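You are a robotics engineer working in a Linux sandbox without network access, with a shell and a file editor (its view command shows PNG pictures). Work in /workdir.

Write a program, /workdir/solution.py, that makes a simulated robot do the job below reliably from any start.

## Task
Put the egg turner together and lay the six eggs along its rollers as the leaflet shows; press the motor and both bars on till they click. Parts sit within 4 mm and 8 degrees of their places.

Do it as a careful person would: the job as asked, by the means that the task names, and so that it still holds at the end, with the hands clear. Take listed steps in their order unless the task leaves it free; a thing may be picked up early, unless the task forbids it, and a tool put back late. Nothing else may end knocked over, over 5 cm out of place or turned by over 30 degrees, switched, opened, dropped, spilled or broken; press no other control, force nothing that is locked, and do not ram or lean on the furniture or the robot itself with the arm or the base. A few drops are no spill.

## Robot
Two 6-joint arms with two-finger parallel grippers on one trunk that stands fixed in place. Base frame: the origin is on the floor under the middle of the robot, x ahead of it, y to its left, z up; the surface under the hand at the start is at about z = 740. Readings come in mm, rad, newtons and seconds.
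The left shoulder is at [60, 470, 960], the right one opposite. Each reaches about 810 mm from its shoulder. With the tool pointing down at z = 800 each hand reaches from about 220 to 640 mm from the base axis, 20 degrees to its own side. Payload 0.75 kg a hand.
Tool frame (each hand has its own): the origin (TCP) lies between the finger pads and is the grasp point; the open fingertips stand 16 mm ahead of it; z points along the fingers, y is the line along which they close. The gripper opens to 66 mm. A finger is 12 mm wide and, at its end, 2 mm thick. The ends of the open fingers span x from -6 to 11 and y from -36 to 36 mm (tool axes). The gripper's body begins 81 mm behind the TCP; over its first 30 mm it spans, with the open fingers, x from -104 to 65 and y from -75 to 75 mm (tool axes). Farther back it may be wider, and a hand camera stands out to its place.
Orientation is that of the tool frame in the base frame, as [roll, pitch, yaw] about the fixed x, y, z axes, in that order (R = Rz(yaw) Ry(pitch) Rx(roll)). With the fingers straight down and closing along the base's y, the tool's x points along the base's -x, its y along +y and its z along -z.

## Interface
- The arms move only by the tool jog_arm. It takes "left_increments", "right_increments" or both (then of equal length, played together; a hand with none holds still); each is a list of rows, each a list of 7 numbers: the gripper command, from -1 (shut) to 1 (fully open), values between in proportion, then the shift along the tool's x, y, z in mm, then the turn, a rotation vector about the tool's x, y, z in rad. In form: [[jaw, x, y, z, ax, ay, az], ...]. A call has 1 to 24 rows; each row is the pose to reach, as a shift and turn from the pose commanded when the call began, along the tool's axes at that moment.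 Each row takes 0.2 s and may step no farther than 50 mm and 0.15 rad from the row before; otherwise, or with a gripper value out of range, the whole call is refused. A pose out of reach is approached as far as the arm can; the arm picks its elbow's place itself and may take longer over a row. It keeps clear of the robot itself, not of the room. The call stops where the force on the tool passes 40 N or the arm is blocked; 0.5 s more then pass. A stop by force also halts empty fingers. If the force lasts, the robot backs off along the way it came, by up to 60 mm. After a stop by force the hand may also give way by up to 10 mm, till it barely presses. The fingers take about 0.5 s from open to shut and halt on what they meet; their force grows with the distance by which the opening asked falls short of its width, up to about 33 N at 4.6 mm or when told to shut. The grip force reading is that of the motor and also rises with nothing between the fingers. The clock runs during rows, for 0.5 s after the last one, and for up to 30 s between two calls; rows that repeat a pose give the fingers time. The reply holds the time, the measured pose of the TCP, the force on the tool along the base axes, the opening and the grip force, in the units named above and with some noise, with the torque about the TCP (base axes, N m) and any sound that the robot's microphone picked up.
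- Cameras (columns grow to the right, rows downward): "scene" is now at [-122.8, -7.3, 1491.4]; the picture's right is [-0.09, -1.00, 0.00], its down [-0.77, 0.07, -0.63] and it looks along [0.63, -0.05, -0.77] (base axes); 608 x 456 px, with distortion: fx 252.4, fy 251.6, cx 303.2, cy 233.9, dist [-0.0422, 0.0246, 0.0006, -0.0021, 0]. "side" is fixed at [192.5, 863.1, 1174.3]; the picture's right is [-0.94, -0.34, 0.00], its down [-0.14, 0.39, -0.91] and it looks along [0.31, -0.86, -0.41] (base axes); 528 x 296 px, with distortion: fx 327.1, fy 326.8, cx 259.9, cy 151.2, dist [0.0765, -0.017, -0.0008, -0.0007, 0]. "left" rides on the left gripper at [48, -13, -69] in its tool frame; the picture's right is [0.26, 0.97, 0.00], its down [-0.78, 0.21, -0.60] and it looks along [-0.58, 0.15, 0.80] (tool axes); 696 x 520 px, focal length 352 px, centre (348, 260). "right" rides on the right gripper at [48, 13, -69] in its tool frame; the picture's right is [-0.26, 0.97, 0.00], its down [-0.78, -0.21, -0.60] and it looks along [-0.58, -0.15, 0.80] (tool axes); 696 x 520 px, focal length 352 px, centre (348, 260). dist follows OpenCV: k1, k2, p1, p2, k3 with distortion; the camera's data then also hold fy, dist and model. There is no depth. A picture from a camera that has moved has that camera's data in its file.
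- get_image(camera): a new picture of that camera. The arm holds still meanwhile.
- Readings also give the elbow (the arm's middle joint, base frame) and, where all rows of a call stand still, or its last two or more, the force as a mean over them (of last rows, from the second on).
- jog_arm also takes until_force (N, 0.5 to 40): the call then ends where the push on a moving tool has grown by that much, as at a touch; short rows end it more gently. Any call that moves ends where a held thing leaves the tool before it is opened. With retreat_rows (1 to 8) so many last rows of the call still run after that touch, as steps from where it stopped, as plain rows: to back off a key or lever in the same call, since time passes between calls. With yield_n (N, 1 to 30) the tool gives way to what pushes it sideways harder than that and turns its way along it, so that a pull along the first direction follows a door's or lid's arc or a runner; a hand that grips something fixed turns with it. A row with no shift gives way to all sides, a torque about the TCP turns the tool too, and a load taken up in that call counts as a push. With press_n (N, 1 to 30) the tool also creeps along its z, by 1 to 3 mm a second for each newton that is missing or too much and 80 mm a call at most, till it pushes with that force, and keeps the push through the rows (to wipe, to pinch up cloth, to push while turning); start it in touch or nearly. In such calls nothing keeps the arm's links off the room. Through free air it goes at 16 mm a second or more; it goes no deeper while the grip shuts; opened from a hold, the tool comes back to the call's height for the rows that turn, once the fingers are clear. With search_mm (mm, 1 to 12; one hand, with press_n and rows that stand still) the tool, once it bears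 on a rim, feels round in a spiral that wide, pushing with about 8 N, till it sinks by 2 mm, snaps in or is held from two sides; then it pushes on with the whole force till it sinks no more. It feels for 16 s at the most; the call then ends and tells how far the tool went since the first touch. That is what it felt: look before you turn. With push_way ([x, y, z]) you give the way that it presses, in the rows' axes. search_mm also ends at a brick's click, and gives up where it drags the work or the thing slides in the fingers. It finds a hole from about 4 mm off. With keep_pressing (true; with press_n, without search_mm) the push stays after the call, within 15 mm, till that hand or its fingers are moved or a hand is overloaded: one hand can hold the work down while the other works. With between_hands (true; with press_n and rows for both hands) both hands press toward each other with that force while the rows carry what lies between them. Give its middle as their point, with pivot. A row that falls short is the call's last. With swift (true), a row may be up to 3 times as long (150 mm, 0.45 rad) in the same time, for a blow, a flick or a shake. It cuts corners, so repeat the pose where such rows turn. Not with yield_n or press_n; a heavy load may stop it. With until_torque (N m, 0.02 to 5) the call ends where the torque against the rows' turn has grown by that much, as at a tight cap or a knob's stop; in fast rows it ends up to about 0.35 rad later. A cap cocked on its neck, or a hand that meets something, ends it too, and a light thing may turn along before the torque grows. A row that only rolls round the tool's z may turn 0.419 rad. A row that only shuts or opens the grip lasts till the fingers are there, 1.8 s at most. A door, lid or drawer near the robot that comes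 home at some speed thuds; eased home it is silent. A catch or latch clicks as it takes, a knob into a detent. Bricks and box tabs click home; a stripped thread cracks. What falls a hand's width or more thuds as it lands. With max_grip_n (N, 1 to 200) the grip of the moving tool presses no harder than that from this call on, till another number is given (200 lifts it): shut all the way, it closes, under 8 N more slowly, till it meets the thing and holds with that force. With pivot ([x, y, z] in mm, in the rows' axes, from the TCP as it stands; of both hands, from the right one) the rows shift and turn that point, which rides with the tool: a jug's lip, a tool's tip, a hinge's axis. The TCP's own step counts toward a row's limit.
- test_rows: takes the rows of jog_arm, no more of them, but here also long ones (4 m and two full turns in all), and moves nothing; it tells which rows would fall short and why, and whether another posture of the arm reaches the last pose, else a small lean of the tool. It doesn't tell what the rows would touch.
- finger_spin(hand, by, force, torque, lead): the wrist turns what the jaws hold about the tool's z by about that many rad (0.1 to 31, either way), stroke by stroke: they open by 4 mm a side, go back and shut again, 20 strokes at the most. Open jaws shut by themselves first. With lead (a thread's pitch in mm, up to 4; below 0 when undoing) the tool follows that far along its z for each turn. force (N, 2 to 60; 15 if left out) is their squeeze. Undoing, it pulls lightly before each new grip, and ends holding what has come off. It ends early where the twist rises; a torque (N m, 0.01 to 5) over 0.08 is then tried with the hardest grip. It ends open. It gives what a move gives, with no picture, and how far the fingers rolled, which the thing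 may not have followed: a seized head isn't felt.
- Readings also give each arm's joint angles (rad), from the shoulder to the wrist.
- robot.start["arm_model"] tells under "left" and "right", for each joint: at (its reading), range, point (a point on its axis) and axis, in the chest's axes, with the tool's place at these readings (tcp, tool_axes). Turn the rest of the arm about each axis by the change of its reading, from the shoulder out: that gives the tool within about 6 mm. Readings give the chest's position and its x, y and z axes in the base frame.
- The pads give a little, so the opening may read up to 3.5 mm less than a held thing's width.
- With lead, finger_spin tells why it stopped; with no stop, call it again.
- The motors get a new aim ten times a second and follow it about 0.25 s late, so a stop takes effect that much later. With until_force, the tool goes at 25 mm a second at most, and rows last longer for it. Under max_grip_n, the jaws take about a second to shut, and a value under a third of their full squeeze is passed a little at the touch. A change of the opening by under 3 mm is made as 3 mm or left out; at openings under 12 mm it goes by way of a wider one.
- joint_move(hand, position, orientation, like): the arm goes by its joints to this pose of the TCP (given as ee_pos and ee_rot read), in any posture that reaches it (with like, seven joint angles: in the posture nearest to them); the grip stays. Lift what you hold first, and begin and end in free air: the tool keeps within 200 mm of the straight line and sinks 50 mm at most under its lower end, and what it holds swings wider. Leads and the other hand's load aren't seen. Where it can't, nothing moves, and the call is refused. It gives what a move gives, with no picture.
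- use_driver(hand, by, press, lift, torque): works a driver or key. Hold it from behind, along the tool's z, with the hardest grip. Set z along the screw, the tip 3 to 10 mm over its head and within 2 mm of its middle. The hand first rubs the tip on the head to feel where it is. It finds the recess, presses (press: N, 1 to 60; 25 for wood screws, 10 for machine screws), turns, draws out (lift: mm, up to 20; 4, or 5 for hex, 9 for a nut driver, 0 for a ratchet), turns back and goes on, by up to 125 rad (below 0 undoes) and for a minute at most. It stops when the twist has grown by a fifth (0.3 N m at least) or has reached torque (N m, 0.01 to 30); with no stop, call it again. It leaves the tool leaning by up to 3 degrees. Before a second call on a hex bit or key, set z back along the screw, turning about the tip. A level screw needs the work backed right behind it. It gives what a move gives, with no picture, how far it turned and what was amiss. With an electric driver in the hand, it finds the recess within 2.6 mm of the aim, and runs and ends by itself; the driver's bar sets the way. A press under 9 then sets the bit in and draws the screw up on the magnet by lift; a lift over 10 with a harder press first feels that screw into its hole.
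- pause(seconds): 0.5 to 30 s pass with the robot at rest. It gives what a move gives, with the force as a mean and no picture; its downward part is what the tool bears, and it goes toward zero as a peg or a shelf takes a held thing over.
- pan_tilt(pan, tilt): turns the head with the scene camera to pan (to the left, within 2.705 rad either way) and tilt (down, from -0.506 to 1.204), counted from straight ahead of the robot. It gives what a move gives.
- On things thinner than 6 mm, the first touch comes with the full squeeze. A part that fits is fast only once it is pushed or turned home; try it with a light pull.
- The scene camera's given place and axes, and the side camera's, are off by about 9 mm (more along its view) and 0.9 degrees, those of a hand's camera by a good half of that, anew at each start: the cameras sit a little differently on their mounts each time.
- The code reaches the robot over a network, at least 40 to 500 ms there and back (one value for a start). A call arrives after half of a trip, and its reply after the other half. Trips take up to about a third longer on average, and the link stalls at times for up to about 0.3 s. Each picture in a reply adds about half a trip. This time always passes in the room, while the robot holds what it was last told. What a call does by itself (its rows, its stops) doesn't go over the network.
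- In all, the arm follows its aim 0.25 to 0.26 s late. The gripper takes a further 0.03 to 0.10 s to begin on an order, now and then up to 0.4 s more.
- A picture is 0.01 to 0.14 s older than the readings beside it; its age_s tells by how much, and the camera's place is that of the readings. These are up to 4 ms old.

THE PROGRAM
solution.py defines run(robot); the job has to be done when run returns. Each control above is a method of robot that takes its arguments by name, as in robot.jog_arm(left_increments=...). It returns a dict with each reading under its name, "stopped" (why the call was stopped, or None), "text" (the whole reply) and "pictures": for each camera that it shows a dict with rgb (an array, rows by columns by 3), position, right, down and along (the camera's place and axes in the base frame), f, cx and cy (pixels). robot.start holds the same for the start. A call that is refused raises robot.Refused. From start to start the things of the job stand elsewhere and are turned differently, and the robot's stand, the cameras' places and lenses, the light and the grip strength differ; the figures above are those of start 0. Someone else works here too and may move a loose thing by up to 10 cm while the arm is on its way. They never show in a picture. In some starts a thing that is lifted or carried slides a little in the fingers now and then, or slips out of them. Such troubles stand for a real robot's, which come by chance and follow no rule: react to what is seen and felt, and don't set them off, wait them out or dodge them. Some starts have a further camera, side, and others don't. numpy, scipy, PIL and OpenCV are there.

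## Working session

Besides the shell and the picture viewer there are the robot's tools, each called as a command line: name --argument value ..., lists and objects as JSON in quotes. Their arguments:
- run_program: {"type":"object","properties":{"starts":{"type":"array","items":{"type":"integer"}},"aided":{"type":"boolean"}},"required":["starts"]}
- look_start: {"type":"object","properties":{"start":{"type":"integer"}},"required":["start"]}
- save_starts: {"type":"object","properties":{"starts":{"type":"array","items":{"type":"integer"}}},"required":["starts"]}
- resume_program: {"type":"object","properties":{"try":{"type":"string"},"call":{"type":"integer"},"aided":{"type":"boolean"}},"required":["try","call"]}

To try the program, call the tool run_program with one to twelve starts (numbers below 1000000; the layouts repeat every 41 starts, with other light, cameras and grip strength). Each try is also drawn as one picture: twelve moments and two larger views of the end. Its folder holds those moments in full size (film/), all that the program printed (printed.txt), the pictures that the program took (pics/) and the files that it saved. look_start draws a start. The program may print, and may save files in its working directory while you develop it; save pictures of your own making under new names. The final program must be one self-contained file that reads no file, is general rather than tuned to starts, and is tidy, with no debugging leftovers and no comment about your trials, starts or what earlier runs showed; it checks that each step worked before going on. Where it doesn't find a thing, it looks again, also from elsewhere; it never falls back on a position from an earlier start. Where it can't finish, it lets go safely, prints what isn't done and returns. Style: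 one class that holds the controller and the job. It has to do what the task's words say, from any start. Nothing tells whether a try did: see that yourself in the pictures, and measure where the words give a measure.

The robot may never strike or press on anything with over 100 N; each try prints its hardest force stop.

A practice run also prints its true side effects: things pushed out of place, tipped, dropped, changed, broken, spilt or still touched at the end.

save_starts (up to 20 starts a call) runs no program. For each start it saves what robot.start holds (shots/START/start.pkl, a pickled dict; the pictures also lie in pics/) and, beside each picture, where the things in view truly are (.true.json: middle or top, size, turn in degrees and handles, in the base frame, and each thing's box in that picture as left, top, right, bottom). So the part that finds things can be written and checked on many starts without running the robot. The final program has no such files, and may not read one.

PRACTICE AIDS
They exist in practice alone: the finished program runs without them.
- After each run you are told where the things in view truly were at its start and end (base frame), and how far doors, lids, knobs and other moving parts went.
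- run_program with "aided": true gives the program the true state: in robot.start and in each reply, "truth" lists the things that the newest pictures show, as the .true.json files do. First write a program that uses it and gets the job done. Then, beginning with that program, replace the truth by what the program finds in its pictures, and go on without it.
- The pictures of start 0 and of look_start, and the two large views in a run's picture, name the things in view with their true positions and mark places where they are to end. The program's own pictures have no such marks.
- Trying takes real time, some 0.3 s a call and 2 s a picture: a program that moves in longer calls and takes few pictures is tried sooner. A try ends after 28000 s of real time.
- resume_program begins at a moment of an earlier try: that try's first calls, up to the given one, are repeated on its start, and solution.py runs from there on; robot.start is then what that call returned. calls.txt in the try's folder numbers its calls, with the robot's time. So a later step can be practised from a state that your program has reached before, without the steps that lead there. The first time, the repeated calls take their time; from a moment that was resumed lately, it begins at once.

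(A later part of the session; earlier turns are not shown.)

```bash
cd /workdir && cat src/g_ground.py src/h_plan.py src/z_run.py
```

```text
# ---------------------------------------------------------------- the table seen from above

CORNER, EXTENT = np.array([120.0, -950.0]), (800, 1900)
CELL = 2.0
CELLS = np.mgrid[:EXTENT[0]:CELL, :EXTENT[1]:CELL].transpose(1, 2, 0) + CORNER
DECK = np.array([177.5, 838.0])  # the front edge and top of the robot's own deck, as the arms keep clear of it


def footprint(model, at, size=CELLS.shape[:2], corner=CORNER):
    mask = np.zeros(size, np.uint8)
    for hull in model.hulls:
        polygon = cv2.convexHull(((apply(at, hull)[:, :2] - corner) / CELL)[:, ::-1].astype(np.float32))
        cv2.fillConvexPoly(mask, np.round(polygon * 8).astype(np.int32), 1, shift=3)
    return mask


def disc(radius):
    return cv2.getStructuringElement(cv2.MORPH_ELLIPSE if radius < 12 else cv2.MORPH_RECT, (2 * radius + 1,) * 2)


def mosaic(views, colour, height):
    """How much each place on a level plane shows a colour, in the views that look down on it most steeply."""
    places = np.dstack([CELLS, np.full(CELLS.shape[:2], height)]).astype(np.float32)
    total, weights = 0, 0.004
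    for view in views:
        ahead = apply(inverse(view.camera).astype(np.float32), places)
        spots = pixels(ahead)
        steep = (view.camera[2, 3] - height) / np.linalg.norm(ahead, axis=2)
        weight = (sample(view.blocked, spots) == 0) * steep ** 8
        total, weights = total + weight * sample(colour_map(view, colour), spots), weights + weight
    return (total / weights).astype(np.float32)


def tall_things(views, beyond):
    """The height of what stands at the back of the table: the leaning leaflet and the basket."""
    heights = np.zeros(CELLS.shape[:2], np.float32)
    for colour, blur, slope, top, overhang in (("white", 1, 1.9, 330, 0), ("wood", 3, 100, 135, 7)):
        mask = ((cv2.GaussianBlur(mosaic(views, colour, TABLE), (0, 0), blur) > 0.5 / blur ** 0.7)
                & (CELLS[..., 0] > beyond)).astype(np.uint8)
        closed = cv2.morphologyEx(mask, cv2.MORPH_CLOSE, disc(2))
        outlines = cv2.findContours(closed, cv2.RETR_EXTERNAL, cv2.CHAIN_APPROX_SIMPLE)[0]
        solid = cv2.morphologyEx(cv2.drawContours(mask * 0, outlines, -1, 1, -1), cv2.MORPH_OPEN, disc(11))
        for outer in cv2.findContours(solid, cv2.RETR_EXTERNAL, cv2.CHAIN_APPROX_SIMPLE)[0]:
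            if cv2.contourArea(outer) > 2500:
                body = cv2.dilate(cv2.fillConvexPoly(mask * 0, cv2.convexHull(outer), 1), disc(overhang))
                heights = np.maximum(heights, np.minimum(body.cumsum(0) * CELL * slope, top) * body.any(0))
    return heights.astype(np.float32)


def top_of(model, at):
    """The upper side of a shape on a millimetre grid: (slices, heights) for each of its pieces."""
    back = inverse(at)
    for hull, faces in zip(model.hulls, model.solids.faces):
        corners = apply(at, hull)[:, :2] - CORNER
        low, high = np.maximum(corners.min(0).astype(int), 0), np.minimum(corners.max(0).astype(int) + 2, EXTENT)
        if (high > low).all():
            faces = faces[faces[:, 3] > -999] @ back
            places = np.mgrid[low[0]:high[0], low[1]:high[1]].transpose(1, 2, 0) + CORNER
            rises = np.where(np.abs(faces[:, 2]) < 1e-4, 1e-4, faces[:, 2])
            levels = -(places @ faces[:, :2].T + faces[:, 3] - 0.05) / rises
            top, bottom = levels[..., rises > 0].min(2), levels[..., rises < 0].max(2)
            yield np.s_[low[0]:high[0], low[1]:high[1]], np.where(top >= bottom, top, 0)


def ground_of(tall, things, *without):
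    """The height of everything on the table, by the margin round it; what is above it can be reached straight down."""
    heights = cv2.resize(tall, EXTENT[::-1], interpolation=cv2.INTER_NEAREST) + np.float32(TABLE)
    for thing in (thing for thing in things if thing not in without):
        if thing.drawn is None or thing.drawn[0] is not thing.at:
            thing.drawn = thing.at, list(top_of(thing.kind.model, thing.at))
        for cells, top in thing.drawn[1]:
            heights[cells] = np.maximum(heights[cells], top)
    return {0: heights}


def under(ground, places, margin):
    if margin not in ground:
        ground[margin] = cv2.dilate(ground[0], disc(margin))
    cells = np.clip((places[..., :2] - CORNER + 0.5).astype(int), 0, np.array(EXTENT) - 1)
    return ground[margin][cells[..., 0], cells[..., 1]]


def spread_out(poses, points):
    return points @ poses[:, :3, :3].transpose(0, 2, 1) + poses[:, None, :3, 3]


def lift(ground, poses, points, margin, air=0.0, deck=(0, 0)):
    """How far each pose must rise for its points to pass by air over all within margin of them, and over the deck."""
    places = spread_out(poses, points)
    tops = np.maximum(under(ground, places, margin) + air, (places[..., 0] < deck[0]) * deck[1])
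    return (tops - places[..., 2]).max(1)


# ---------------------------------------------------------------- finding things

SURE, LIKELY = 0.5, 0.2  # how well colour and edges together must bear out a find


def thing_of(own, at):
    return Record(kind=own, at=at, drawn=None, seat=None, pressed=False, tried=np.zeros(len(own.grasps)))


def best_views(views, own, at, most=3):
    """The views that show the most of a thing, and the most steeply."""
    points = apply(at, own.model.corners[::max(1, len(own.model.corners) // 60)])

    def worth(view):
        ahead = apply(inverse(view.camera), points)
        free = (sample(view.blocked, pixels(ahead)) == 0) & (ahead[:, 2] > 10)
        return free.mean() ** 2 * unit(view.camera[:3, 3] - at[:3, 3])[2] ** 3

    ranked = sorted(((worth(view), k) for k, view in enumerate(views)), reverse=True)
    return [views[k] for value, k in ranked if value > 0.25 * ranked[0][0] and views[k].arm is views[ranked[0][1]].arm][:most]


def near(things, own, at):
    """The shapes and poses of the things that may hide parts of this one."""
    size = np.linalg.norm(own.model.corners, axis=1).max()
    return [(other.kind.model, other.at) for other in things
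            if distance(other.kind.model.solids, apply(inverse(other.at), at[None, :3, 3]), size + 30)[0] < size + 25]


def merit(own, result):
    """A fit's score, less what it loses for sinking into the table or for showing too little."""
    sunk = TABLE - 6 - apply(result.at, own.model.corners)[:, 2].min()
    return result.score * min(1, result.count / 20) - max(sunk, 0) / 25


def identify(own, guesses, views, others):
    """Fit a part from each of several guessed poses, and keep the best."""
    loose = (8, 8, 5, 0.02, 0.04, 0.3)
    scale = min(350 / np.linalg.norm(views[0].camera[:3, 3] - guesses[0][:3, 3]), 2.5)
    results = []
    for guess in guesses:
        axes = along(guess[:3, 0] * [1, 1, 0] + 1e-6 * X)
        rough = fit(own.model, guess, views[:1], loose, (int(9 * scale), int(4 * scale)), others, own.colour, axes)
        results.append((fit(own.model, rough.at, views[:1], loose, (4, 3), others, axes=axes, prior=guess), guess, axes))
    results.sort(key=lambda entry: -merit(own, entry[0]))
    loose = (10, 10, 7, 0.03, 0.06, 0.4)
    finer = []
    for result, guess, axes in results[:4]:
        finer.append(fit(own.model, result.at, views, loose, (6, 3, 3), others, axes=axes, prior=guess))
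        finer[-1].score = (merit(own, finer[-1]) + merit(own, result)) / 2
    return max(finer, key=lambda result: result.score)


def refit(own, at, views, others, slack, turns, axes=np.eye(3)):
    """Fit a thing that lies within about slack mm, and turns rad about the axes, of a pose."""
    away = np.linalg.norm(views[-1].camera[:3, 3] - apply(at, own.middle))
    reach = int(np.clip(1.5 * np.max(slack) * FOCAL / away, 6, 30))
    loose = (*np.broadcast_to(slack, 3), *turns)
    rough = fit(own.model, at, views[-1:], loose, (reach, reach // 2), others, own.colour, axes)
    tries = ((at, (reach, reach // 2 + 1, 4, 3)), (at, (5, 3, 3)), (rough.at, (6, 3, 3)))
    return max((fit(own.model, start, views, loose, reaches, others, axes=axes, prior=at) for start, reaches in tries),
               key=lambda result: result.score)


def refit_part(own, at, views, others, slack):
    level = along(at[:3, 0] * [1, 1, 0] + 1e-6 * X)
    standing = abs(at[2, 0]) > 0.95
    return refit(own, at, views, others, slack, (own.lean if standing else 0.01, own.lean, 0.15), level)


def settled(own, at):
    """The pose with the tilt of the most alike of the ways in which a part rests."""
    rest = min(own.rests, key=lambda rest: abs(np.arcsin(rest[2, 0]) - np.arcsin(np.clip(at[2, 0], -1, 1))))
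    return pose(at[:3, 3], along(at[:3, 0] * [1, 1, 0] + 1e-6 * X) @ rest[:3, :3])


def true_axis(own, at, views, others):
    """One picture does not tell how an egg is pitched, but each gives a plane that holds its axis."""
    planes = 0.003 * (np.eye(3) - np.outer(at[:3, 0], at[:3, 0]))
    for view in views:
        seen = refit(own, at, [view], others, 4, (0.01, 0.2, 0.2), upturned(own, at)[:3, :3])
        if seen.score > 0.7 and seen.count > 25:
            normal = unit(np.cross(seen.at[:3, 3] - view.camera[:3, 3], seen.at[:3, 0]))
            planes = planes + np.outer(normal, normal)
    axis = np.linalg.eigh(planes)[1][:, 0]
    return pose(at[:3, 3], along(axis * np.sign(axis @ at[:3, 0])))


def pointed(at, views, others):
    """Of an egg's pose and that pose turned end for end, the one that its outlines follow closely."""
    def sharpness(guess):
        results = [fit(EGG.model, guess, [view], (4, 4, 4, 0.001, 0.01, 0.01), (8, 4, 3, 3), others,
                       axes=upturned(EGG, guess)[:3, :3]) for view in views]
        return sum(result.sharp * result.count for result in results)

    return upturned(EGG, max((at, at @ HALF_TURN), key=sharpness))


def fills(own, at, view, alike):
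    """Whether a part's colour shows within its outline at a pose, and nowhere just outside it but on parts alike."""
    seen = inverse(view.camera) @ at
    scale, inside = FOCAL / max(seen[2, 3], 40), silhouette(own.model, seen)
    coloured = (colour_map(view, own.colour) > 0.5) & (view.blocked == 0)
    for other in alike:
        coloured &= silhouette(own.model, inverse(view.camera) @ other, int(3 * scale)) == 0
    away = cv2.distanceTransform(1 - inside, cv2.DIST_L2, 3) / scale
    return ((coloured & (inside > 0)).sum() > 0.1 * inside.sum()
            and (coloured & (away > 1) & (away < 10)).sum() < 13 * scale ** 2)


def shows_ends(own, at, view):
    half, top = own.model.corners[:, 1:].max(0)
    return not sample(view.blocked, pixels(apply(inverse(view.camera) @ at, np.array([(0, half, top), (0, -half, top)])))).any()


def lying(own):
    """All the ways in which a part may lie, with its middle over the origin."""
    yaws = np.radians(np.arange(0, 360, own.yaw_step))
    poses = [pose(axes=spin(Z * yaw)) @ rest for rest in own.rests
             for yaw in (yaws[:1] if own.round and abs(rest[2, 0]) > 0.99 else
                         yaws[yaws < np.pi] if own.flip is not None and abs(rest[2, 0]) < 0.01 else yaws)]
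    return [shifted(at, apply(at, own.middle) * [-1, -1, 0] + Z * TABLE) for at in poses]


def search(own, wanted, views, things, allowed, least=SURE):
    """Find up to wanted parts of a kind: by their outline in the mosaic of their colour, then by their edges."""
    poses = lying(own)
    heights = [apply(at, own.middle)[2] for at in poses]
    mosaics = {height: mosaic(views, own.colour, height + 3) for height in set(np.round(heights))}
    half = int(np.linalg.norm(own.model.corners, axis=1).max() / CELL) + 8
    taken = sum((footprint(thing.kind.model, thing.at) for thing in things if thing.kind.seats), 1 - allowed) > 0
    scores = []
    for at, height in zip(poses, np.round(heights)):
        inside = footprint(own.model, at, (2 * half + 1,) * 2, -half * CELL)
        ring = cv2.dilate(inside, disc(5)) - cv2.dilate(inside, disc(1))
        score = cv2.filter2D(mosaics[height] * ~taken, -1, inside / inside.sum() - 0.7 * ring / ring.sum())
        scores.append(np.clip(score * 250, 0, 255).astype(np.uint8))
    scores = np.array(scores)
    peaks, found = scores.max(0) * allowed, {}
    for _ in range(wanted + 5):
        row, column = np.unravel_index(peaks.argmax(), peaks.shape)
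        if sum(worth > SURE for worth in found.values()) == wanted or peaks[row, column] < 250 * least:
            break
        low = np.maximum([row - 5, column - 5], 0)
        window = scores[:, low[0]:row + 6, low[1]:column + 6]
        tops = window.max((1, 2))
        guesses = [shifted(poses[k], [*CELLS[tuple(low + np.unravel_index(window[k].argmax(), window[k].shape))], 0])
                   for k in np.argsort(-tops.astype(int))[:8 if half > 40 else 28] if tops[k] > 0.6 * tops.max()]
        seeing = best_views(views, own, guesses[0])
        result = identify(own, guesses, seeing, near([*things, *found], own, guesses[0])) if seeing else None
        at = guesses[0]
        if result and result.score * peaks[row, column] > 250 * least:
            ray = seeing[0].camera[:3, 3] - result.at[:3, 3]
            sunk = max(TABLE - apply(result.at, own.body.corners)[:, 2].min(), 0) if own.seats else 0
            at = upturned(own, shifted(result.at, ray * sunk / ray[2]))
            found[thing_of(own, at)] = result.score * peaks[row, column] / 250
        peaks[cv2.dilate(footprint(own.model, at), disc(7)) > 0] = 0
    return sorted(found, key=found.get, reverse=True)[:wanted]


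# ---------------------------------------------------------------- planning moves

MOST_TILT, MOST_SIDE_TILT = np.radians([53, 38])
MARGINS = ((4, 8, 0.0), (2, 8, 0.7), (1, 4, 2.5), (0, 2, 8.0))  # beside the fingertips, beside the rest, cost
EASY, FEASIBLE = 10.0, 60.0
TABLE_EDGE = -228.0  # the table's near edge, from the racks' origin
NO_MOVE = Record(cost=np.inf)


def headroom(ground, arm, tools, openings, close, wide):
    """How far each tool pose must rise for the gripper to clear the ground."""
    lifts = [lift(ground, tools, BODY, wide, wide, arm.deck)]
    for side in (-1, 1):
        moved = tools.copy()
        moved[:, :3, 3] += tools[:, :3, 1] * np.reshape(side * openings / 2, (-1, 1))
        lifts.append(lift(ground, moved, FINGER_END * [1, side, 1], close, 0.3 * close, arm.deck))
        lifts.append(lift(ground, moved, FINGER_REST * [1, side, 1], wide, wide / 2, arm.deck))
    return np.max(lifts, 0)


def approaches(own, at, arm, ground, grasps, drops=(0, 0)):
    """For each grasp the best way to have the tool at a part: cost, tool pose, opening, and lift within drops."""
    tools = ((at @ own.turns)[:, None] @ np.array([grasp.at for grasp in grasps])).reshape(-1, 4, 4)
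    widths = np.tile([grasp.width for grasp in grasps], len(own.turns))
    tilt, aside = np.arccos(np.clip(-tools[:, 2, 2], -1, 1)), np.arcsin(np.minimum(np.abs(tools[:, 2, 1]), 1))
    awkward = wobble(arm, tools) + (tilt / 0.6) ** 2 + (aside / 0.4) ** 2
    live = np.nonzero(np.isfinite(awkward) & (tilt < MOST_TILT) & (aside < MOST_SIDE_TILT))[0]
    best = np.tile([np.inf, 0, 0], (len(tools), 1))
    for close, wide, penalty in MARGINS:
        beaten = best[:, 0].reshape(len(own.turns), -1).min(0)
        live = live[awkward[live] + penalty < beaten[live % len(grasps)]]
        if len(live):
            opening = (widths[live] + 2 * close + 4) / np.cos(aside[live]) + 10 * np.tan(aside[live])
            opening = np.minimum(opening, FULL_OPENING)
            up = np.max([headroom(ground, arm, tools[live], gap, close, wide) for gap in (opening, widths[live])], 0)
            up = np.maximum(up, drops[0])
            cost = awkward[live] + penalty + (up / (drops[1] + 1)) ** 2 * (drops[1] > 0) + 10 * np.maximum(up - drops[1], 0)
            better = cost < best[live, 0]
            best[live[better]] = np.c_[cost, opening, up][better]
    chosen = best[:, 0].reshape(len(own.turns), -1).argmin(0) * len(grasps) + np.arange(len(grasps))
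    return [Record(cost=best[k, 0], tool=tools[k], opening=best[k, 1], lift=best[k, 2]) for k in chosen]


def cheapest(options):
    return min(options, key=lambda option: option.cost, default=NO_MOVE)


def picks_of(own, at, ground, arms):
    return {arm: approaches(own, at, arm, ground, own.grasps) for arm in arms}


def places_of(own, goal, ground, arms):
    return {arm: approaches(own, goal, arm, ground, own.grasps, (own.least_drop, own.most_drop)) for arm in arms}


def best_move(thing, picks, places, goal, seat=None):
    """The cheapest way for one hand to take a thing and set it down at a goal, which may be a seat."""
    return cheapest(
        Record(cost=picks[arm][k].cost + places[arm][k].cost + grasp.cost + thing.tried[k], arm=arm, thing=thing,
               goal=goal, seat=seat, grasp=k, pick=picks[arm][k], place=places[arm][k])
        for arm in picks for k, grasp in enumerate(thing.kind.grasps) if seat is None or not grasp.rough)


def free_spots(thing, ground, holders, handlers, least_way=0):
    """Level places where a part can be put down with room all round, the most promising first.

    Each of the handlers gives, for a move to or from such a place, what the move's other end costs each arm.
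    """
    own = thing.kind
    spots = np.array([holders @ pose((x, y, level), spin(Z * np.radians(yaw))) @ rest
                      for rest, level in product(own.rests[:own.stable], (0, FLOOR))
                      for yaw in range(0, 1 if abs(rest[2, 0]) > 0.99 else 360 if own.flip is None else 180, 45)
                      for x, y in product(range(-180, 181, 35), range(-560, 561, 40))
                      if not level or np.ptp(own.skin, axis=0).max() < 60])
    places = spread_out(spots, own.skin[::4])
    level, wider = places[..., 2].min(1), places + 0.5 * (places - spots[:, None, :3, 3])
    from_edge = places[..., 0].min(1) - holders[0, 3] - TABLE_EDGE
    way = np.linalg.norm((spots - thing.at)[:, :2, 3], axis=1)
    free = ((under(ground, places, 12).max(1) < level + 2) & (under(ground, wider, 0).min(1) > level - 3)
            & (from_edge > 25) & (way >= least_way))
    cost = 2 * (under(ground, places, 24).max(1) > level + 12) + np.maximum(110 - from_edge, 0) / 25 + way / 500
    for costs in handlers:
        reach = {arm: np.linalg.norm(spots[:, :2, 3] - SHOULDER[arm.hand][:2], axis=1) for arm in costs}
        cost = cost + np.min([costs[arm] + (np.maximum(np.abs(reach[arm] - 420) - 100, 0) / 50) ** 2 for arm in costs], 0)
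    order = np.argsort(np.where(free, cost, np.inf))[:min(48, free.sum())]
    return [Record(at=spots[k], cost=max(110 - from_edge[k], 0) / 25) for k in order]


def by_free_spot(thing, ground, holders, picks, onward=()):
    """The best move of a thing to a free spot, counting what it then costs to one of the onward goals.

    With no such goals the thing is only in the way, and goes well away from where it lies.
    """
    def least(tables):
        return {arm: min(cheapest(table[arm]).cost for table in tables) for arm in picks}

    best = NO_MOVE
    handlers = [least([picks])] + ([least([goal.places for goal in onward])] if onward else [])
    for spot in free_spots(thing, ground, holders, handlers, 0 if onward else 180):
        move = best_move(thing, picks, places_of(thing.kind, spot.at, ground, picks), spot.at)
        move.cost += spot.cost + 6
        if onward and move.cost < best.cost:
            again = picks_of(thing.kind, spot.at, ground, picks)
            move.cost += cheapest(best_move(thing, again, goal.places, goal.at, goal.seat) for goal in onward).cost
        best = cheapest([best, move])
    return best


def ease(picks):
    return cheapest(way for ways in picks.values() for way in ways).cost


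def make_room(thing, things, tall, arms):
    """The move of a loose neighbour after which a thing would be much easier to take, if there is one."""
    def picks_without(moved, *gone):
        return picks_of(moved.kind, moved.at, ground_of(tall, things, moved, *gone), arms)

    now = min(ease(picks_without(thing)), 2 * FEASIBLE)
    for other in things[2:]:
        if other is not thing and other.seat is None and np.linalg.norm((other.at - thing.at)[:2, 3]) < 200:
            gain = now - ease(picks_without(thing, other))
            if gain > EASY:
                move = by_free_spot(other, ground_of(tall, things, other), things[1].at, picks_without(other))
                if move.cost < min(gain, FEASIBLE):
                    return move
    return None


def plan(own, things, tall, arms):
    """The next move toward filling a kind's seats, hardest first: straight there, from a filled seat, or by a free spot."""
    def goal_at(seat, ground):
        at = things[0].at @ own.seats[seat]
        return Record(seat=seat, at=at, places=places_of(own, at, ground, arms))

    def move_to(thing, goal):
        return best_move(thing, picks[thing], goal.places, goal.at, goal.seat)

    mine = [thing for thing in things if thing.kind is own]
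    loose = [thing for thing in mine if thing.seat is None]
    empty = [seat for seat in range(len(own.seats)) if all(thing.seat != seat for thing in mine)]
    picks, goals = {}, {}
    for thing in mine:
        ground = ground_of(tall, things, thing)
        picks[thing], goals[thing] = picks_of(own, thing.at, ground, arms), [goal_at(seat, ground) for seat in empty]
    for thing in sorted(loose, key=lambda thing: -ease(picks[thing])):
        alone = ease(picks_of(own, thing.at, ground_of(tall, things, *loose), arms))
        if 5 < ease(picks[thing]) < min(FEASIBLE, alone + 3):
            loose = [thing]
            break
    options = [cheapest(move_to(thing, goals[thing][k]) for thing in loose) for k in range(len(empty))]
    for seated in (thing for thing in mine if thing.seat is not None and max(move.cost for move in options) > 6):
        refill = cheapest(move_to(thing, goal_at(seated.seat, ground_of(tall, things, seated, thing))) for thing in loose)
        for k, goal in enumerate(goals[seated]):
            move = move_to(seated, goal)
            move.cost += 5 + refill.cost
            options[k] = cheapest([options[k], move])
    best = max((move for move in options if move.cost < EASY), key=lambda move: move.cost, default=cheapest(options))
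    for thing in loose if best.cost >= EASY else ():
        best = cheapest([best, by_free_spot(thing, ground_of(tall, things, thing), things[1].at, picks[thing], goals[thing])])
    for thing in loose if best.cost > 2 * EASY else ():
        move = make_room(thing, things, tall, arms)
        if move:
            return move
    return best if best.cost < FEASIBLE else None


def run(robot):
    EggTurner(robot).work()
```

```bash
cd /workdir && cat devhook.py lg.sh st.py why.py rv.py tm.py pt.py; ls runs | tail -20
```

```text
# ---- dev hook
import re, os, pickle, time, traceback, copy, resource
np.set_printoptions(precision=1, suppress=True, linewidth=200)
cv2.setNumThreads(1)
_ALL = {k.name: k for k in (*KINDS, FRAME_KIND, HOLDERS_KIND)}
_L = dict(calls=0, views=[], fits=[], t=0, log=open('log.txt', 'w'), depth=0)
def _log(*a): print('  ' * _L['depth'] + ' '.join(map(str, a)), file=_L['log'], flush=True)
class _Robot:
    def __init__(s, r): s.r = r; s.start = r.start; s.Refused = r.Refused
    def __getattr__(s, n):
        f = getattr(s.r, n)
        def g(**k):
            _L['calls'] += 1
            rep = f(**k); _L['t'] = rep.get('t', _L['t']); _L['truth'] = rep.get('truth') or _L.get('truth')
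            if n != 'get_image':
                h = 'left' if 'left_increments' in k or k.get('hand') == 'left' else 'right'
                lines = [l for l in rep['text'].split('\n') if not re.match(r'(t:|(left|right)(_| joints allow)|chest|head|stopped)', l)]
                _log('#%d' % _L['calls'], n, h[0], len(k.get(h + '_increments', ())), 'F', np.array(rep.get(h + '_mean force', rep[h + '_ft_force'])), 'w', rep[h + '_grip_width'], rep[h + '_grasp_force'], (rep['stopped'] or '')[:110], ' | '.join(lines)[:200])
            return rep
        return g
def _things(e): return [dict(kind=t.kind.name, **{k: copy.deepcopy(v) for k, v in vars(t).items() if k not in ('kind', 'drawn')}) for t in e.things]
def _dump(e, name):
    st = {k: v for k, v in vars(e).items() if k not in ('robot', 'things', 'arms') and not callable(v)}
    st['tall'] = st['tall'].astype(np.float16)
    import gzip
    pickle.dump(dict(st=st, things=_things(e), arms={a.hand: {k: v for k, v in vars(a).items() if k != 'held'} for a in e.arms}, calls=_L['calls']), gzip.open(name, 'wb', 1))
def _restore(e, name):
    import gzip
    d = pickle.load((gzip.open if open(name, 'rb').read(2) == b'\x1f\x8b' else open)(name, 'rb')); vars(e).update(d['st']); _L['calls'] = d['calls']; e.tall = e.tall.astype(np.float32)
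    e.things = []
    for t in d['things']:
        n = thing_of(_ALL[t['kind']], t['at']); vars(n).update({k: v for k, v in t.items() if k != 'kind' and not (k == 'tried' and len(v) != len(n.tried))}); e.things.append(n)
    for a in e.arms: vars(a).update(d['arms'][a.hand])
def _short(x):
    if isinstance(x, np.ndarray) and x.shape == (4, 4): return '<%s t%d>' % (x[:3, 3], np.degrees(np.arccos(np.clip(-x[2, 2], -1, 1))))
    if isinstance(x, np.ndarray): return str(x) if x.size < 8 else 'arr'
    if isinstance(x, Record):
        if hasattr(x, 'grasp'): return 'move(%s %s %s g%d c%.1f pick%.1f o%.0f place%.1f l%.1f)' % (x.arm.hand, _short(x.thing), x.goal[:3, 3], x.grasp, x.cost, x.pick.cost, x.pick.opening, x.place.cost, x.place.lift) + (' seat%s' % x.seat)
        if hasattr(x, 'hand'): return x.hand
        if hasattr(x, 'kind'): return '%s%s' % (x.kind.name, x.at[:3, 3])
        if hasattr(x, 'rgb'): return 'V%d' % x.n
        if hasattr(x, 'name'): return x.name
        if hasattr(x, 'tool'): return 'way(%s c%.1f o%.0f l%.1f)' % (_short(x.tool), x.cost, x.opening, x.lift)
        return 'rec'
    if isinstance(x, (list, tuple)): return '[' + ','.join(map(_short, x)) + ']'
    return '%.2f' % x if isinstance(x, float) else str(x)
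def _trace(name):
    f = getattr(EggTurner, name)
    def g(s, *a, **k):
        _log(name, *map(_short, a), '(t=%.0f)' % _L['t'] if _L['depth'] < 2 else '')
        _L['depth'] += 1
        try:
            r = f(s, *a, **k)
            if name in ('glide', 'travel'): d = offset(a[1], s.tool(a[0])); _log('miss', d[:3], d[3:] * 1000)
            elif r is not None: _log('->', _short(r))
            return r
        except Trouble as t:
            _log('!!', t); raise
        except ValueError:
            _log('!! VALUE', traceback.format_exc()); raise
        finally: _L['depth'] -= 1
    setattr(EggTurner, name, g)
for _n, _f in list(vars(EggTurner).items()):
    if callable(_f) and not isinstance(_f, staticmethod) and _n not in ('__init__', 'take_readings', 'tool', 'play', 'follow', 'ground', 'bulk', 'others', 'look', 'vantage', 'solve_arms', 'calibrate_mount', 'park', 'rise', 'set_frame', 'swing', 'go', 'parts', 'undone', 'filled', 'clicked', 'check_grip', 'free_hands', 'draw_up', 'take_aim', 'way_down', 'ways_down', 'work', 'advance', 'resting', 'above', 'correct', 'allowed', 'attempt', 'next_step', 'size_up', 'see_around') and not _n.startswith('_'): _trace(_n)
_att = EggTurner.attempt
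def _att2(s, step, *a):
    r = _att(s, step, *a)
    if r is not None: _log('!! STEP', type(r).__name__, str(r)[:200], ''.join(traceback.format_exception(r))[-900:] if not isinstance(r, Trouble) else '')
    return r
EggTurner.attempt = _att2
_look = EggTurner.look
def _look2(s, a):
    v = _look(s, a); v.n = len(_L['views'])
    os.makedirs('views', exist_ok=True); cv2.imwrite('views/%d.png' % v.n, v.rgb)
    _L['views'].append(dict(hand=a.hand, camera=v.camera, mount=a.mount, opening=a.opening, things=_things(s), read=v.read, call=_L['calls'], held=a.held and a.held.thing.kind.name, table=a.table, truth=_L.get('truth')))
    _log('look V%d' % v.n); return v
EggTurner.look = _look2
_refit = refit
def refit(own, at, views, others, *a, **k):
    r = _refit(own, at, views, others, *a, **k); d = offset(at, r.at)
    names = {id(x.model): n for n, x in _ALL.items()}
    _L['fits'].append(dict(kind=own.name, start=at, at=r.at, views=[v.n for v in views], score=r.score, count=r.count, args=a, others=[(names[id(m)], p) for m, p in others]))
    _log('refit F%d' % (len(_L['fits']) - 1), own.name, 'V%d' % views[-1].n, 's%.2f n%d' % (r.score, r.count), d[:3], np.degrees(d[3:])); return r
_axis = true_axis
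def true_axis(own, at, views, others):
    r = _axis(own, at, views, others); _log('AXIS', r[:3, 3], 'down %.0f -> %.0f' % tuple(-np.degrees(np.arcsin([at[2, 0], r[2, 0]]))), 'yaw %.0f' % np.degrees(np.arctan2(r[1, 0], r[0, 0])), _tr(own, r)); return r
_pointed = pointed
def pointed(at, views, others):
    r = _pointed(at, views, others)
    if r[:3, 0] @ at[:3, 0] < 0: _log('TURNED ROUND')
    return r
def _tr(own, at):
    key = {'egg': 'pullet', 'wide bar': 'wide', 'narrow bar': 'narrow'}.get(own.name, own.name)
    ts = [t for t in _L.get('truth') or [] if key in t['name']]
    if not ts: return ''
    t = min(ts, key=lambda t: np.linalg.norm(t['centre'] - at[:3, 3]))
    h = t['foot_top_z'][1] - t['foot_top_z'][0]; c = abs(np.cos(np.radians(t['tilt']))); s = np.sqrt(1 - c * c)
    p = np.linspace(0, min(s, .7), 300); H = 39.4 * (c + np.sqrt(np.maximum(s * s - p * p, 0))) + 53 * p
    return 'TRUE %s yaw %d tilt %d' % ([int(x) for x in t['centre']], t['yaw'], t['tilt']) + (' pitch %.0f' % np.degrees(np.arcsin(p[np.argmin(abs(H[:np.argmax(H) + 1] - h))])) if own is EGG else '')
_see = EggTurner.see_part
def _see2(s, thing, views, slack):
    r = _see(s, thing, views, slack); _log('SEEN', r, _short(thing), 'x', thing.at[:3, 0].round(2).tolist(), 'seat', thing.seat, _tr(thing.kind, thing.at)); return r
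EggTurner.see_part = _see2
_plan = plan
def plan(own, things, *a):
    e = _L['e']; _dump(e, 'state%d.pkl' % _L['calls']); t0 = time.process_time()
    m = _plan(own, things, *a); _log('PLAN at call', _L['calls'], own.name, _short(m), '%.1fs' % (time.process_time() - t0)); return m
_sa = EggTurner.solve_arms
def _sa2(s, sg):
    r = _sa(s, sg)
    if len(sg) > 10: _log('SOLVE', len(sg), r[0][:3, 3], r[1][:3, 3], [(a.zero * 1000, a.base) for a in s.arms], 'res', np.median([np.linalg.norm(x.weight @ offset(r[x.target], pose_for(x.arm, x.read) @ x.arm.mount @ x.at)) for x in sg]).round(1))
    return r
EggTurner.solve_arms = _sa2
_fp = EggTurner.find_parts
def _fp2(s, views):
    _fp(s, views)
    for t in s.things[2:]:
        if t.seat is None: _log('FOUND', _short(t), 'x', t.at[:3, 0].round(2).tolist(), _tr(t.kind, t.at))
EggTurner.find_parts = _fp2
def run(robot):
    e = _L['e'] = EggTurner(_Robot(robot)); t0 = time.process_time()
    try:
        if os.path.exists('/workdir/resume.txt'):
            _restore(e, open('/workdir/resume.txt').read().strip())
        e.work()
    except Exception:
        _log(traceback.format_exc()); print(traceback.format_exc()[-250:])
    finally:
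        print('calls', _L['calls'], 'views', len(_L['views']), 't', _L['t'], 'cpu %.0f' % (time.process_time() - t0), 'MB', resource.getrusage(resource.RUSAGE_SELF).ru_maxrss // 1024)
        pickle.dump(dict(views=_L['views'], fits=_L['fits'], things=_things(e)), open('data.pkl', 'wb'))
#!/bin/bash
# lg.sh run [from-plan-call [to-plan-call]] : compact log
f=runs/$1/log.txt
if [ -n "$2" ]; then sed -n "/PLAN at call $2 /,/PLAN at call ${3:-xx} /p" $f; else cat $f; fi | sed 's/^ *//' | awk -v Q="$Q" '
/^#/ { if ($0 ~ /(stop|heard|left the|block|short|hand)/ || J) print; next}
/^set_jaws/ {J=0; if ($3=="0") J=1; next}
/^(glide|travel)/ {J=0; g=$1; next}
/^miss/ {if (Q=="") printf "%s %s; ", substr(g,1,1), $0; next}
/^(see_|-> True|look|pick |place |recognise|take_command)/ {J=0; next}
/^!!/ {if (last==$0) next; last=$0}
/^line_up/ {if (Q!="") next}
/^lower/ {printf "lower "; next}
/^refit/ {if (Q=="2") next}
{J=0; print}' | sed 's/miss //g; s/  */ /g; s/\[ /[/g; s/^refit //' | cut -c1-${W:-230}
import sys,pickle,gzip,numpy as np
from lib import *
np.set_printoptions(precision=1,suppress=True,linewidth=200)
ALL={k.name:k for k in (*KINDS,FRAME_KIND,HOLDERS_KIND)}
def state(run,call):
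    name=f'/workdir/runs/{run}/state{call}.pkl'
    d=pickle.load((gzip.open if open(name,'rb').read(2)==b'\x1f\x8b' else open)(name,'rb'))
    things=[]
    for t in d['things']:
        n=thing_of(ALL[t['kind']],t['at']); vars(n).update({k:v for k,v in t.items() if k!='kind' and not (k=='tried' and len(v)!=len(n.tried))}); things.append(n)
    arms=[Record(**{**dict(hand=h,side=1 if h=='left' else -1,deck=DECK+[3,1],held=None),**a}) for h,a in d['arms'].items()]
    s=Record(things=things,**d['st'],arms=arms); s.tall=s.tall.astype(np.float32); return s
def desc(t): return 't%d/%d'%(np.degrees(np.arccos(-t[2,2])),np.degrees(np.arcsin(abs(t[2,1]))))
if __name__=='__main__':
    s=state(*sys.argv[1:3])
    for t in s.things: print(t.kind.name,t.at[:3,3],t.at[:3,0].round(2).tolist(),t.seat,t.pressed)
    print('tall',s.tall.max(), (s.tall>0).sum())
from st import *
import sys
run,call,name=sys.argv[1:4]
s=state(run,call);own=[k for k in KINDS if k.name.startswith(name)][0]
print('frame',s.frame[:3,3])
for t in s.things:
    if t.kind is own:
        print(t.at[:3,3],t.at[:3,0].round(2).tolist(),t.seat)
        if t.seat is None:
            g=ground_of(s.tall,s.things,t)
            print('   near',[(o.kind.name,o.at[:3,3].round().tolist()) for o in s.things if o is not t and np.linalg.norm((o.at-t.at)[:2,3])<90])
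            for h in s.arms:
                p=approaches(own,t.at,h,g,own.grasps);k=np.argmin([x.cost for x in p]);print('   pick',h.hand,k,'%.1f'%p[k].cost,desc(p[k].tool),'l%.1f'%p[k].lift, 'n',sum(x.cost<60 for x in p))
                for j,seat in enumerate(own.seats):
                    if all(o.seat!=j for o in s.things if o.kind is own):
                        p=approaches(own,s.frame@seat,h,g,own.grasps,(own.least_drop,own.most_drop));k=np.argmin([x.cost for x in p]);print('      place',j,k,'%.1f'%p[k].cost,desc(p[k].tool),'l%.1f'%p[k].lift,'n',sum(x.cost<60 for x in p))
from dv import *
from ld import show,gam
import sys
ALL={k.name:k for k in (*KINDS,FRAME_KIND,HOLDERS_KIND)}
def load(run):
    D=pickle.load(open(f'runs/{run}/data.pkl','rb'));D['run']=run;return D
def view(D,n):
    d=D['views'][n]
    if 'v' not in d:
        d['v']=Record(rgb=cv2.imdecode(d['rgb'],1) if 'rgb' in d else cv2.imread(f"runs/{D['run']}/views/{n}.png"),camera=d['camera'],blocked=blind_spots(d['mount'],d['opening']),arm=d['hand'],hand=d['hand'],n=n,table=d.get('table',BROWN))
    return d['v']
def fitim(D,k,s=None,crop=400,at=None):
    f=D['fits'][k];v=view(D,f['views'][-1]);own=ALL[f['kind']];at=f['at'] if at is None else at
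    size=np.linalg.norm(own.model.corners-own.middle,axis=1).max()*2.4*352/np.linalg.norm(v.camera[:3,3]-at[:3,3])
    s=s or float(np.clip(crop/size,crop/520,3))
    return label(draw(v,[(own.model,at)],s,.7,crop,[(ALL[n].model,p) for n,p in f['others']]),'F%d V%d %.2f'%(k,f['views'][-1],f['score']))
if __name__=='__main__':
    D=load(sys.argv[1]);ims=[]
    for a in sys.argv[2:]:
        if a[0]=='V': ims.append(label(gam(view(D,int(a[1:])).rgb),a))
        else: ims.append(fitim(D,int(a[1:])))
    show(ims,'a',2 if any(a[0]=='V' for a in sys.argv[2:]) else 4)
from st import *
from ld import show
import rv
ims=[]
for a in sys.argv[1:]:
    run,call=a.split('@');s=state(run,call);D=rv.load(run)
    vs=[rv.view(D,n) for n in range(len(D['views'])) if D['views'][n]['call']<=int(call) and not D['views'][n]['things']][-12:]
    for v in vs:
        arm=[x for x in s.arms if x.hand==v.hand][0];d=D['views'][v.n];v.camera=pose_for(arm,d['read'])@arm.mount;v.table=table_colour(v)
    places=np.dstack([CELLS,np.full(CELLS.shape[:2],TABLE)]).astype(np.float32);tot,w=0,1e-3
    for v in vs:
        ah=apply(inverse(v.camera).astype(np.float32),places);sp=pixels(ah);wt=(sample(v.blocked,sp)==0)*((v.camera[2,3]-TABLE)/np.linalg.norm(ah,axis=2))**8
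        tot=tot+wt[...,None]*sample(v.rgb,sp);w=w+wt
    im=(255*np.clip(tot/w[...,None]/255,0,1)**.7).astype(np.uint8)
    for lvl,c in((1,(255,0,0)),(130,(0,0,255))):
        cs=cv2.findContours((s.tall>lvl).astype(np.uint8),cv2.RETR_LIST,cv2.CHAIN_APPROX_NONE)[0];im=np.ascontiguousarray(im);cv2.drawContours(im,cs,-1,c,1)
    ims.append(rv.label(np.ascontiguousarray(im[::-1,::-1][:330,100:-100]),a))
show(ims,'a',2)
from st import *
import time,resource
def sim(s,verbose=True):
    things,tall=s.things,s.tall;out=[]
    for own in KINDS:
        for n in range(14):
            if sum(t.kind is own and t.seat is not None for t in things)==len(own.seats): break
            t0=time.time();m=plan(own,things,tall,s.arms)
            if m is None: print('  ',own.name,'NONE',[t.at[:3,3].round() for t in things if t.kind is own and t.seat is None]);break
            if verbose or m.cost>8 or time.time()-t0>3: print('   %s %s%s %s->%s g%d c%.1f pick[%.1f %s o%d] place[%.1f %s o%d l%.1f] %.1fs'%(m.thing.kind.name[:5],m.arm.hand[0],'*' if m.thing.seat is not None else '',m.thing.at[:2,3].round(),m.seat if m.seat is not None else m.goal[:3,3].round(),m.grasp,m.cost,m.pick.cost,desc(m.pick.tool),m.pick.opening,m.place.cost,desc(m.place.tool),m.place.opening,m.place.lift,time.time()-t0))
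            m.thing.at=m.goal;m.thing.seat=m.seat
if __name__=='__main__':
    for a in sys.argv[1:]:
        run,call=a.split('@');s=state(run,call);print(a,s.frame[:3,3]);sim(s,False)
    print('MB',resource.getrusage(resource.RUSAGE_SELF).ru_maxrss//1024)
029_start9
030_start9
031_start28
032_start21
033_start10
033_start21
033_start3
033_start33
033_start39
033_start4
033_start7
033_start9
034_start0
034_start11
034_start13
034_start14
034_start15
034_start19
034_start2
034_start29
```

```bash
cd /workdir && Q=1 W=200 ./lg.sh 034_start29 385 470
```

```text
(no output)
```

```bash
cd /workdir && grep -n "PLAN" runs/034_start29/log.txt | cut -c1-200 | tail -8; Q=1 W=220 ./lg.sh 034_start29 411 | head -120
```

```text
419:PLAN at call 164 idler gear move(left idler gear[626.  316.2 753.8] [525.6  16.2 768. ] g1 c1.9 pick0.4 o23 place1.6 l6.6) seat1 0.5s
533:PLAN at call 195 idler gear move(left idler gear[331.8 310.9 753.4] [525.   71.9 768. ] g0 c1.3 pick0.5 o23 place0.8 l4.7) seat2 0.4s
692:PLAN at call 235 roller move(left roller[442.7 204.4 769.3] [450.2 -68.7 768. ] g8 c2.1 pick0.2 o40 place1.2 l0.5) seat0 0.6s
794:PLAN at call 263 roller move(left roller[469.8 405.2 759.7] [449.9 -12.7 768. ] g2 c1.2 pick0.0 o40 place0.8 l0.5) seat1 0.4s
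894:PLAN at call 291 roller move(left roller[443.9 299.2 769.2] [449.4  43.3 768. ] g1 c0.6 pick0.0 o40 place0.5 l0.5) seat2 0.3s
998:PLAN at call 319 roller move(left roller[443.3 252.9 768. ] [449.4  99.5 768. ] g1 c0.3 pick0.0 o40 place0.2 l0.5) seat3 0.2s
1159:PLAN at call 354 motor move(right motor[ 382.9 -182.6  741.3] [559.7 -96.3 748. ] g24 c1.2 pick0.4 o56 place0.7 l0.5) seat0 0.1s
1375:PLAN at call 411 wide bar move(right wide bar[307.8  19.5 740.5] [525.9   1.7 784.3] g67 c3.1 pick0.4 o42 place1.3 l0.5) seat0 0.1s
PLAN at call 411 wide bar move(right wide bar[307.8 19.5 740.5] [525.9 1.7 784.3] g67 c3.1 pick0.4 o42 place1.3 l0.5) seat0 0.1s
F77 frame V93 s0.83 n1005 [0.9 -0.1 0.1] [0. -0. 0.1]
F78 wide bar V93 s1.00 n375 [0.3 0.2 2. ] [0.2 -0.6 0.1]
F79 wide bar V93 s1.00 n375 [0.3 0.2 2. ] [0.2 -0.6 0.1]
SEEN True wide bar[308.2 19.7 740. ] x [1.0, 0.09, 0.0] seat None TRUE [307, 18, 747] yaw -85 tilt 0
F80 wide bar V94 s1.00 n212 [-0.3 -0.1 1.5] [-0.1 -0. 0.1]
SEEN True wide bar[307.8 19.6 740.1] x [1.0, 0.09, 0.0] seat None TRUE [307, 18, 747] yaw -85 tilt 0
lower -> 0.66
#424 jog_arm r 1 F [-0.4 -2. 7.1] w 28.9 30.6 
F81 wide bar V95 s0.98 n171 [-0.2 0.1 1.7] [-0. 0.1 0.1]
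F82 wide bar V96 s0.63 n167 [0.4 2.4 2.5] [-0.2 0.1 -0.3]
F83 wide bar V97 s0.96 n159 [-0. -0.2 0. ] [0.2 -0. -0. ]
lower -> 4.43
F84 wide bar V98 s0.84 n239 [1.4 1. 4.5] [0.7 -0.2 0.3]
SEEN True wide bar[527.7 1.7 788.8] x [1.0, 0.01, 0.0] seat 0 TRUE [526, 15, 798] yaw -90 tilt 3
press wide bar[527.7 1.7 788.8] (t=953)
push_down wide bar[527.7 1.7 788.8] [0. 0. 14.6] (t=953)
#453 jog_arm l 1 F [-1.9 2.4 0.9] w 0.0 24.3 
lower -> 3.91
#464 jog_arm l 2 F [-3.1 2.6 0. ] w 0.0 0.1 stopped in row 2 (left hand): the force on the tool passed its limit at 40 N (the readings are from after the stops so far: 1, the hardest at 40 N
#465 jog_arm l 12 F [-0.6 -0.3 -3.6] w 0.0 0.0 stops so far: 1, the hardest at 40 N
!! the left hand met something on its way
!! STEP Trouble the left hand met something on its way 
press wide bar[527.5 1.8 788.8] (t=1001)
push_down wide bar[527.5 1.8 788.8] [0. 0. 14.6] (t=1001)
#466 jog_arm l 1 F [-1.4 1.3 -2.5] w 65.8 0.1 stops so far: 1, the hardest at 40 N
#467 joint_move l 0 F [0.8 -0.2 -1.5] w 65.8 0.0 stops so far: 1, the hardest at 40 N
#468 jog_arm l 6 F [0.9 -1.3 2.4] w 65.8 0.1 stops so far: 1, the hardest at 40 N
#470 jog_arm l 1 F [0.2 0.2 1.6] w 0.0 23.6 stops so far: 1, the hardest at 40 N
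#471 jog_arm l 8 F [-5.6 6. 2.5] w 0.0 23.3 stops so far: 1, the hardest at 40 N
#472 jog_arm l 3 F [-7.4 7.1 1. ] w 0.0 23.6 stops so far: 1, the hardest at 40 N
lower #473 jog_arm l 5 F [0.5 -0.5 5.9] w 0.0 23.8 stops so far: 1, the hardest at 40 N
#474 jog_arm l 5 F [0.2 0.7 6.8] w 0.0 23.3 stops so far: 1, the hardest at 40 N
-> 4.12
#475 jog_arm l 2 F [-2.6 3.8 13.6] w 0.0 23.5 stops so far: 1, the hardest at 40 N
#476 jog_arm l 2 F [-2.5 2.9 15.5] w 0.0 23.5 stops so far: 1, the hardest at 40 N
#477 jog_arm l 2 F [1.3 -2.6 19.9] w 0.0 23.8 stops so far: 1, the hardest at 40 N
#478 jog_arm l 2 F [0.7 -2.5 20.1] w 0.0 23.8 stops so far: 1, the hardest at 40 N
#479 jog_arm l 2 F [7.3 -8.3 27.2] w 0.0 23.5 stops so far: 1, the hardest at 40 N
#480 jog_arm l 2 F [6.2 -7.3 30.3] w 0.0 23.5 stops so far: 1, the hardest at 40 N
#481 jog_arm l 2 F [10.5 -11.5 35. ] w 0.0 23.4 stops so far: 1, the hardest at 40 N
#482 jog_arm l 2 F [-1.7 1.2 -0.4] w 0.0 0.0 stopped in row 2 (left hand): the force on the tool passed its limit at 40 N (the readings are from after the stops so far: 2, the hardest at 40 N
#483 jog_arm l 12 F [-0.5 -0.1 -3.3] w 0.0 0.1 stops so far: 2, the hardest at 40 N
!! the left hand met something on its way
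!! STEP Trouble the left hand met something on its way 
press wide bar[527.4 1.8 788.8] (t=1025)
push_down wide bar[527.4 1.8 788.8] [0. 0. 14.6] (t=1025)
#484 jog_arm l 1 F [3. -3.3 -1.8] w 66.0 0.2 stops so far: 2, the hardest at 40 N
#485 joint_move l 0 F [7.4 -6.3 0. ] w 66.0 0.2 stops so far: 2, the hardest at 40 N
#486 jog_arm l 5 F [0.9 -0.9 2.7] w 66.0 0.0 stops so far: 2, the hardest at 40 N
#488 jog_arm l 1 F [0.1 -0.3 1.8] w 0.0 23.9 stops so far: 2, the hardest at 40 N
#489 jog_arm l 7 F [1.1 -0.8 2.3] w 0.0 24.9 stops so far: 2, the hardest at 40 N
lower #490 jog_arm l 5 F [-5.6 7. 5. ] w 0.0 24.0 stops so far: 2, the hardest at 40 N
#491 jog_arm l 5 F [-5.7 5.1 8.4] w 0.0 24.5 stops so far: 2, the hardest at 40 N
-> 4.03
#492 jog_arm l 2 F [-2.3 2.8 12. ] w 0.0 24.0 stops so far: 2, the hardest at 40 N
#493 jog_arm l 2 F [-1.3 -1.3 17. ] w 0.0 23.8 stops so far: 2, the hardest at 40 N
#494 jog_arm l 2 F [0.5 -2. 23.6] w 0.0 24.0 stops so far: 2, the hardest at 40 N
#495 jog_arm l 2 F [-2.5 2.2 20.2] w 0.0 24.1 stops so far: 2, the hardest at 40 N
#496 jog_arm l 2 F [7.3 -9.7 29.8] w 0.0 24.6 stops so far: 2, the hardest at 40 N
#497 jog_arm l 2 F [8.8 -10.2 31.8] w 0.0 24.3 stops so far: 2, the hardest at 40 N
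#498 jog_arm l 2 F [-2.4 2.1 -0.1] w 0.0 0.1 stopped in row 2 (left hand): the force on the tool passed its limit at 40 N (the readings are from after the stops so far: 3, the hardest at 40 N
#499 jog_arm l 12 F [-0.8 0.4 -2.6] w 0.0 0.1 stops so far: 3, the hardest at 40 N
!! the left hand met something on its way
!! STEP Trouble the left hand met something on its way 
press wide bar[527.4 1.7 788.8] (t=1046)
push_down wide bar[527.4 1.7 788.8] [0. 0. 14.6] (t=1046)
#500 jog_arm l 1 F [6.1 -7.1 -1.1] w 66.0 0.0 stops so far: 3, the hardest at 40 N
#501 joint_move l 0 F [0.7 -1.9 -0.9] w 66.0 0.0 stops so far: 3, the hardest at 40 N
#502 jog_arm l 5 F [1.7 -2.1 1.3] w 66.0 0.1 stops so far: 3, the hardest at 40 N
#504 jog_arm l 1 F [-3.5 4.2 1. ] w 0.0 24.3 stops so far: 3, the hardest at 40 N
#505 jog_arm l 7 F [-3.3 4.3 2.1] w 0.0 24.5 stops so far: 3, the hardest at 40 N
#506 jog_arm l 4 F [-1.5 2.2 1.2] w 0.0 24.6 stops so far: 3, the hardest at 40 N
lower #507 jog_arm l 5 F [-3.5 4.1 5.2] w 0.0 24.6 stops so far: 3, the hardest at 40 N
#508 jog_arm l 5 F [-2.2 2.2 6.9] w 0.0 24.3 stops so far: 3, the hardest at 40 N
-> 3.91
#509 jog_arm l 2 F [-2. 1.8 14.3] w 0.0 23.9 stops so far: 3, the hardest at 40 N
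#510 jog_arm l 2 F [0. -1.4 15.1] w 0.0 23.8 stops so far: 3, the hardest at 40 N
#511 jog_arm l 2 F [-1.5 0.9 15.8] w 0.0 23.9 stops so far: 3, the hardest at 40 N
#512 jog_arm l 2 F [6.7 -8.1 23.2] w 0.0 24.4 stops so far: 3, the hardest at 40 N
#513 jog_arm l 2 F [6.1 -7.4 27. ] w 0.0 24.1 stops so far: 3, the hardest at 40 N
#514 jog_arm l 2 F [10.5 -12. 30.7] w 0.0 24.0 stops so far: 3, the hardest at 40 N
#515 jog_arm l 2 F [-0.8 0.3 0.3] w 0.0 0.0 stopped in row 2 (left hand): the force on the tool passed its limit at 40 N (the readings are from after the stops so far: 4, the hardest at 40 N
#516 jog_arm l 12 F [-0.1 0.5 -3.1] w 0.0 0.1 stops so far: 4, the hardest at 40 N
!! the left hand met something on its way
!! STEP Trouble the left hand met something on its way 
press wide bar[527.3 1.7 788.8] (t=1069)
push_down wide bar[527.3 1.7 788.8] [0. 0. 14.6] (t=1069)
#517 jog_arm l 1 F [-0.1 -0.2 -2.7] w 66.0 0.1 stops so far: 4, the hardest at 40 N
#518 joint_move l 0 F [1.5 -2.8 -1.2] w 66.0 0.1 stops so far: 4, the hardest at 40 N
#519 jog_arm l 5 F [1.2 -1.4 2.8] w 66.0 0.0 stops so far: 4, the hardest at 40 N
F85 frame V103 s0.84 n207 [-0.3 0.1 0.1] [0. 0. 0.]
#521 jog_arm l 1 F [-0.7 1.2 1. ] w 0.0 23.3 stops so far: 4, the hardest at 40 N
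#522 jog_arm l 7 F [0.5 -0.2 2.2] w 0.0 23.5 stops so far: 4, the hardest at 40 N
lower #523 jog_arm l 5 F [-3.2 3.1 5. ] w 0.0 23.9 stops so far: 4, the hardest at 40 N
#524 jog_arm l 5 F [-4.4 5.3 5.6] w 0.0 23.7 stops so far: 4, the hardest at 40 N
-> 3.12
#525 jog_arm l 2 F [-7.2 7.2 10.3] w 0.0 23.9 stops so far: 4, the hardest at 40 N
#526 jog_arm l 2 F [-0.2 1.4 17.1] w 0.0 24.1 stops so far: 4, the hardest at 40 N
#527 jog_arm l 2 F [-3.3 4.7 19.2] w 0.0 23.8 stops so far: 4, the hardest at 40 N
#528 jog_arm l 2 F [-4.6 6. 22.3] w 0.0 24.1 stops so far: 4, the hardest at 40 N
#529 jog_arm l 2 F [2.8 -4.3 29.2] w 0.0 24.4 stops so far: 4, the hardest at 40 N
#530 jog_arm l 2 F [3.6 -3.5 33.6] w 0.0 23.5 stops so far: 4, the hardest at 40 N
#531 jog_arm l 2 F [-2.1 1. 0.3] w 0.0 0.2 stopped in row 2 (left hand): the force on the tool passed its limit at 40 N (the readings are from after the stops so far: 5, the hardest at 40 N
#532 jog_arm l 12 F [1.2 -0.8 -3. ] w 0.0 0.1 stops so far: 5, the hardest at 40 N
!! the left hand met something on its way
!! STEP Trouble the left hand met something on its way 
press wide bar[527.2 1.7 788.8] (t=1090)
push_down wide bar[527.2 1.7 788.8] [0. 0. 14.6] (t=1090)
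#533 jog_arm l 1 F [1.2 -1.4 -2.4] w 65.8 0.1 stops so far: 5, the hardest at 40 N
#534 joint_move l 0 F [7.2 -7.4 0.4] w 65.8 0.0 stops so far: 5, the hardest at 40 N
#535 jog_arm l 5 F [1.1 -1.3 2.5] w 65.8 0.0 stops so far: 5, the hardest at 40 N
F86 frame V104 s0.78 n208 [-0.1 -0.2 0.1] [-0. 0. -0.]
#537 jog_arm l 1 F [-1.5 1.4 1.1] w 0.0 23.7 stops so far: 5, the hardest at 40 N
#538 jog_arm l 7 F [-5.7 5.3 0.3] w 0.0 23.4 stops so far: 5, the hardest at 40 N
#539 jog_arm l 4 F [-4.9 4.3 -0.2] w 0.0 23.0 stops so far: 5, the hardest at 40 N
lower #540 jog_arm l 5 F [-1.2 0.7 10.4] w 0.0 22.9 stops so far: 5, the hardest at 40 N
#541 jog_arm l 5 F [-6.2 5.7 11.6] w 0.0 23.5 stops so far: 5, the hardest at 40 N
-> 2.74
#542 jog_arm l 2 F [-6.7 6.8 13.8] w 0.0 23.7 stops so far: 5, the hardest at 40 N
```

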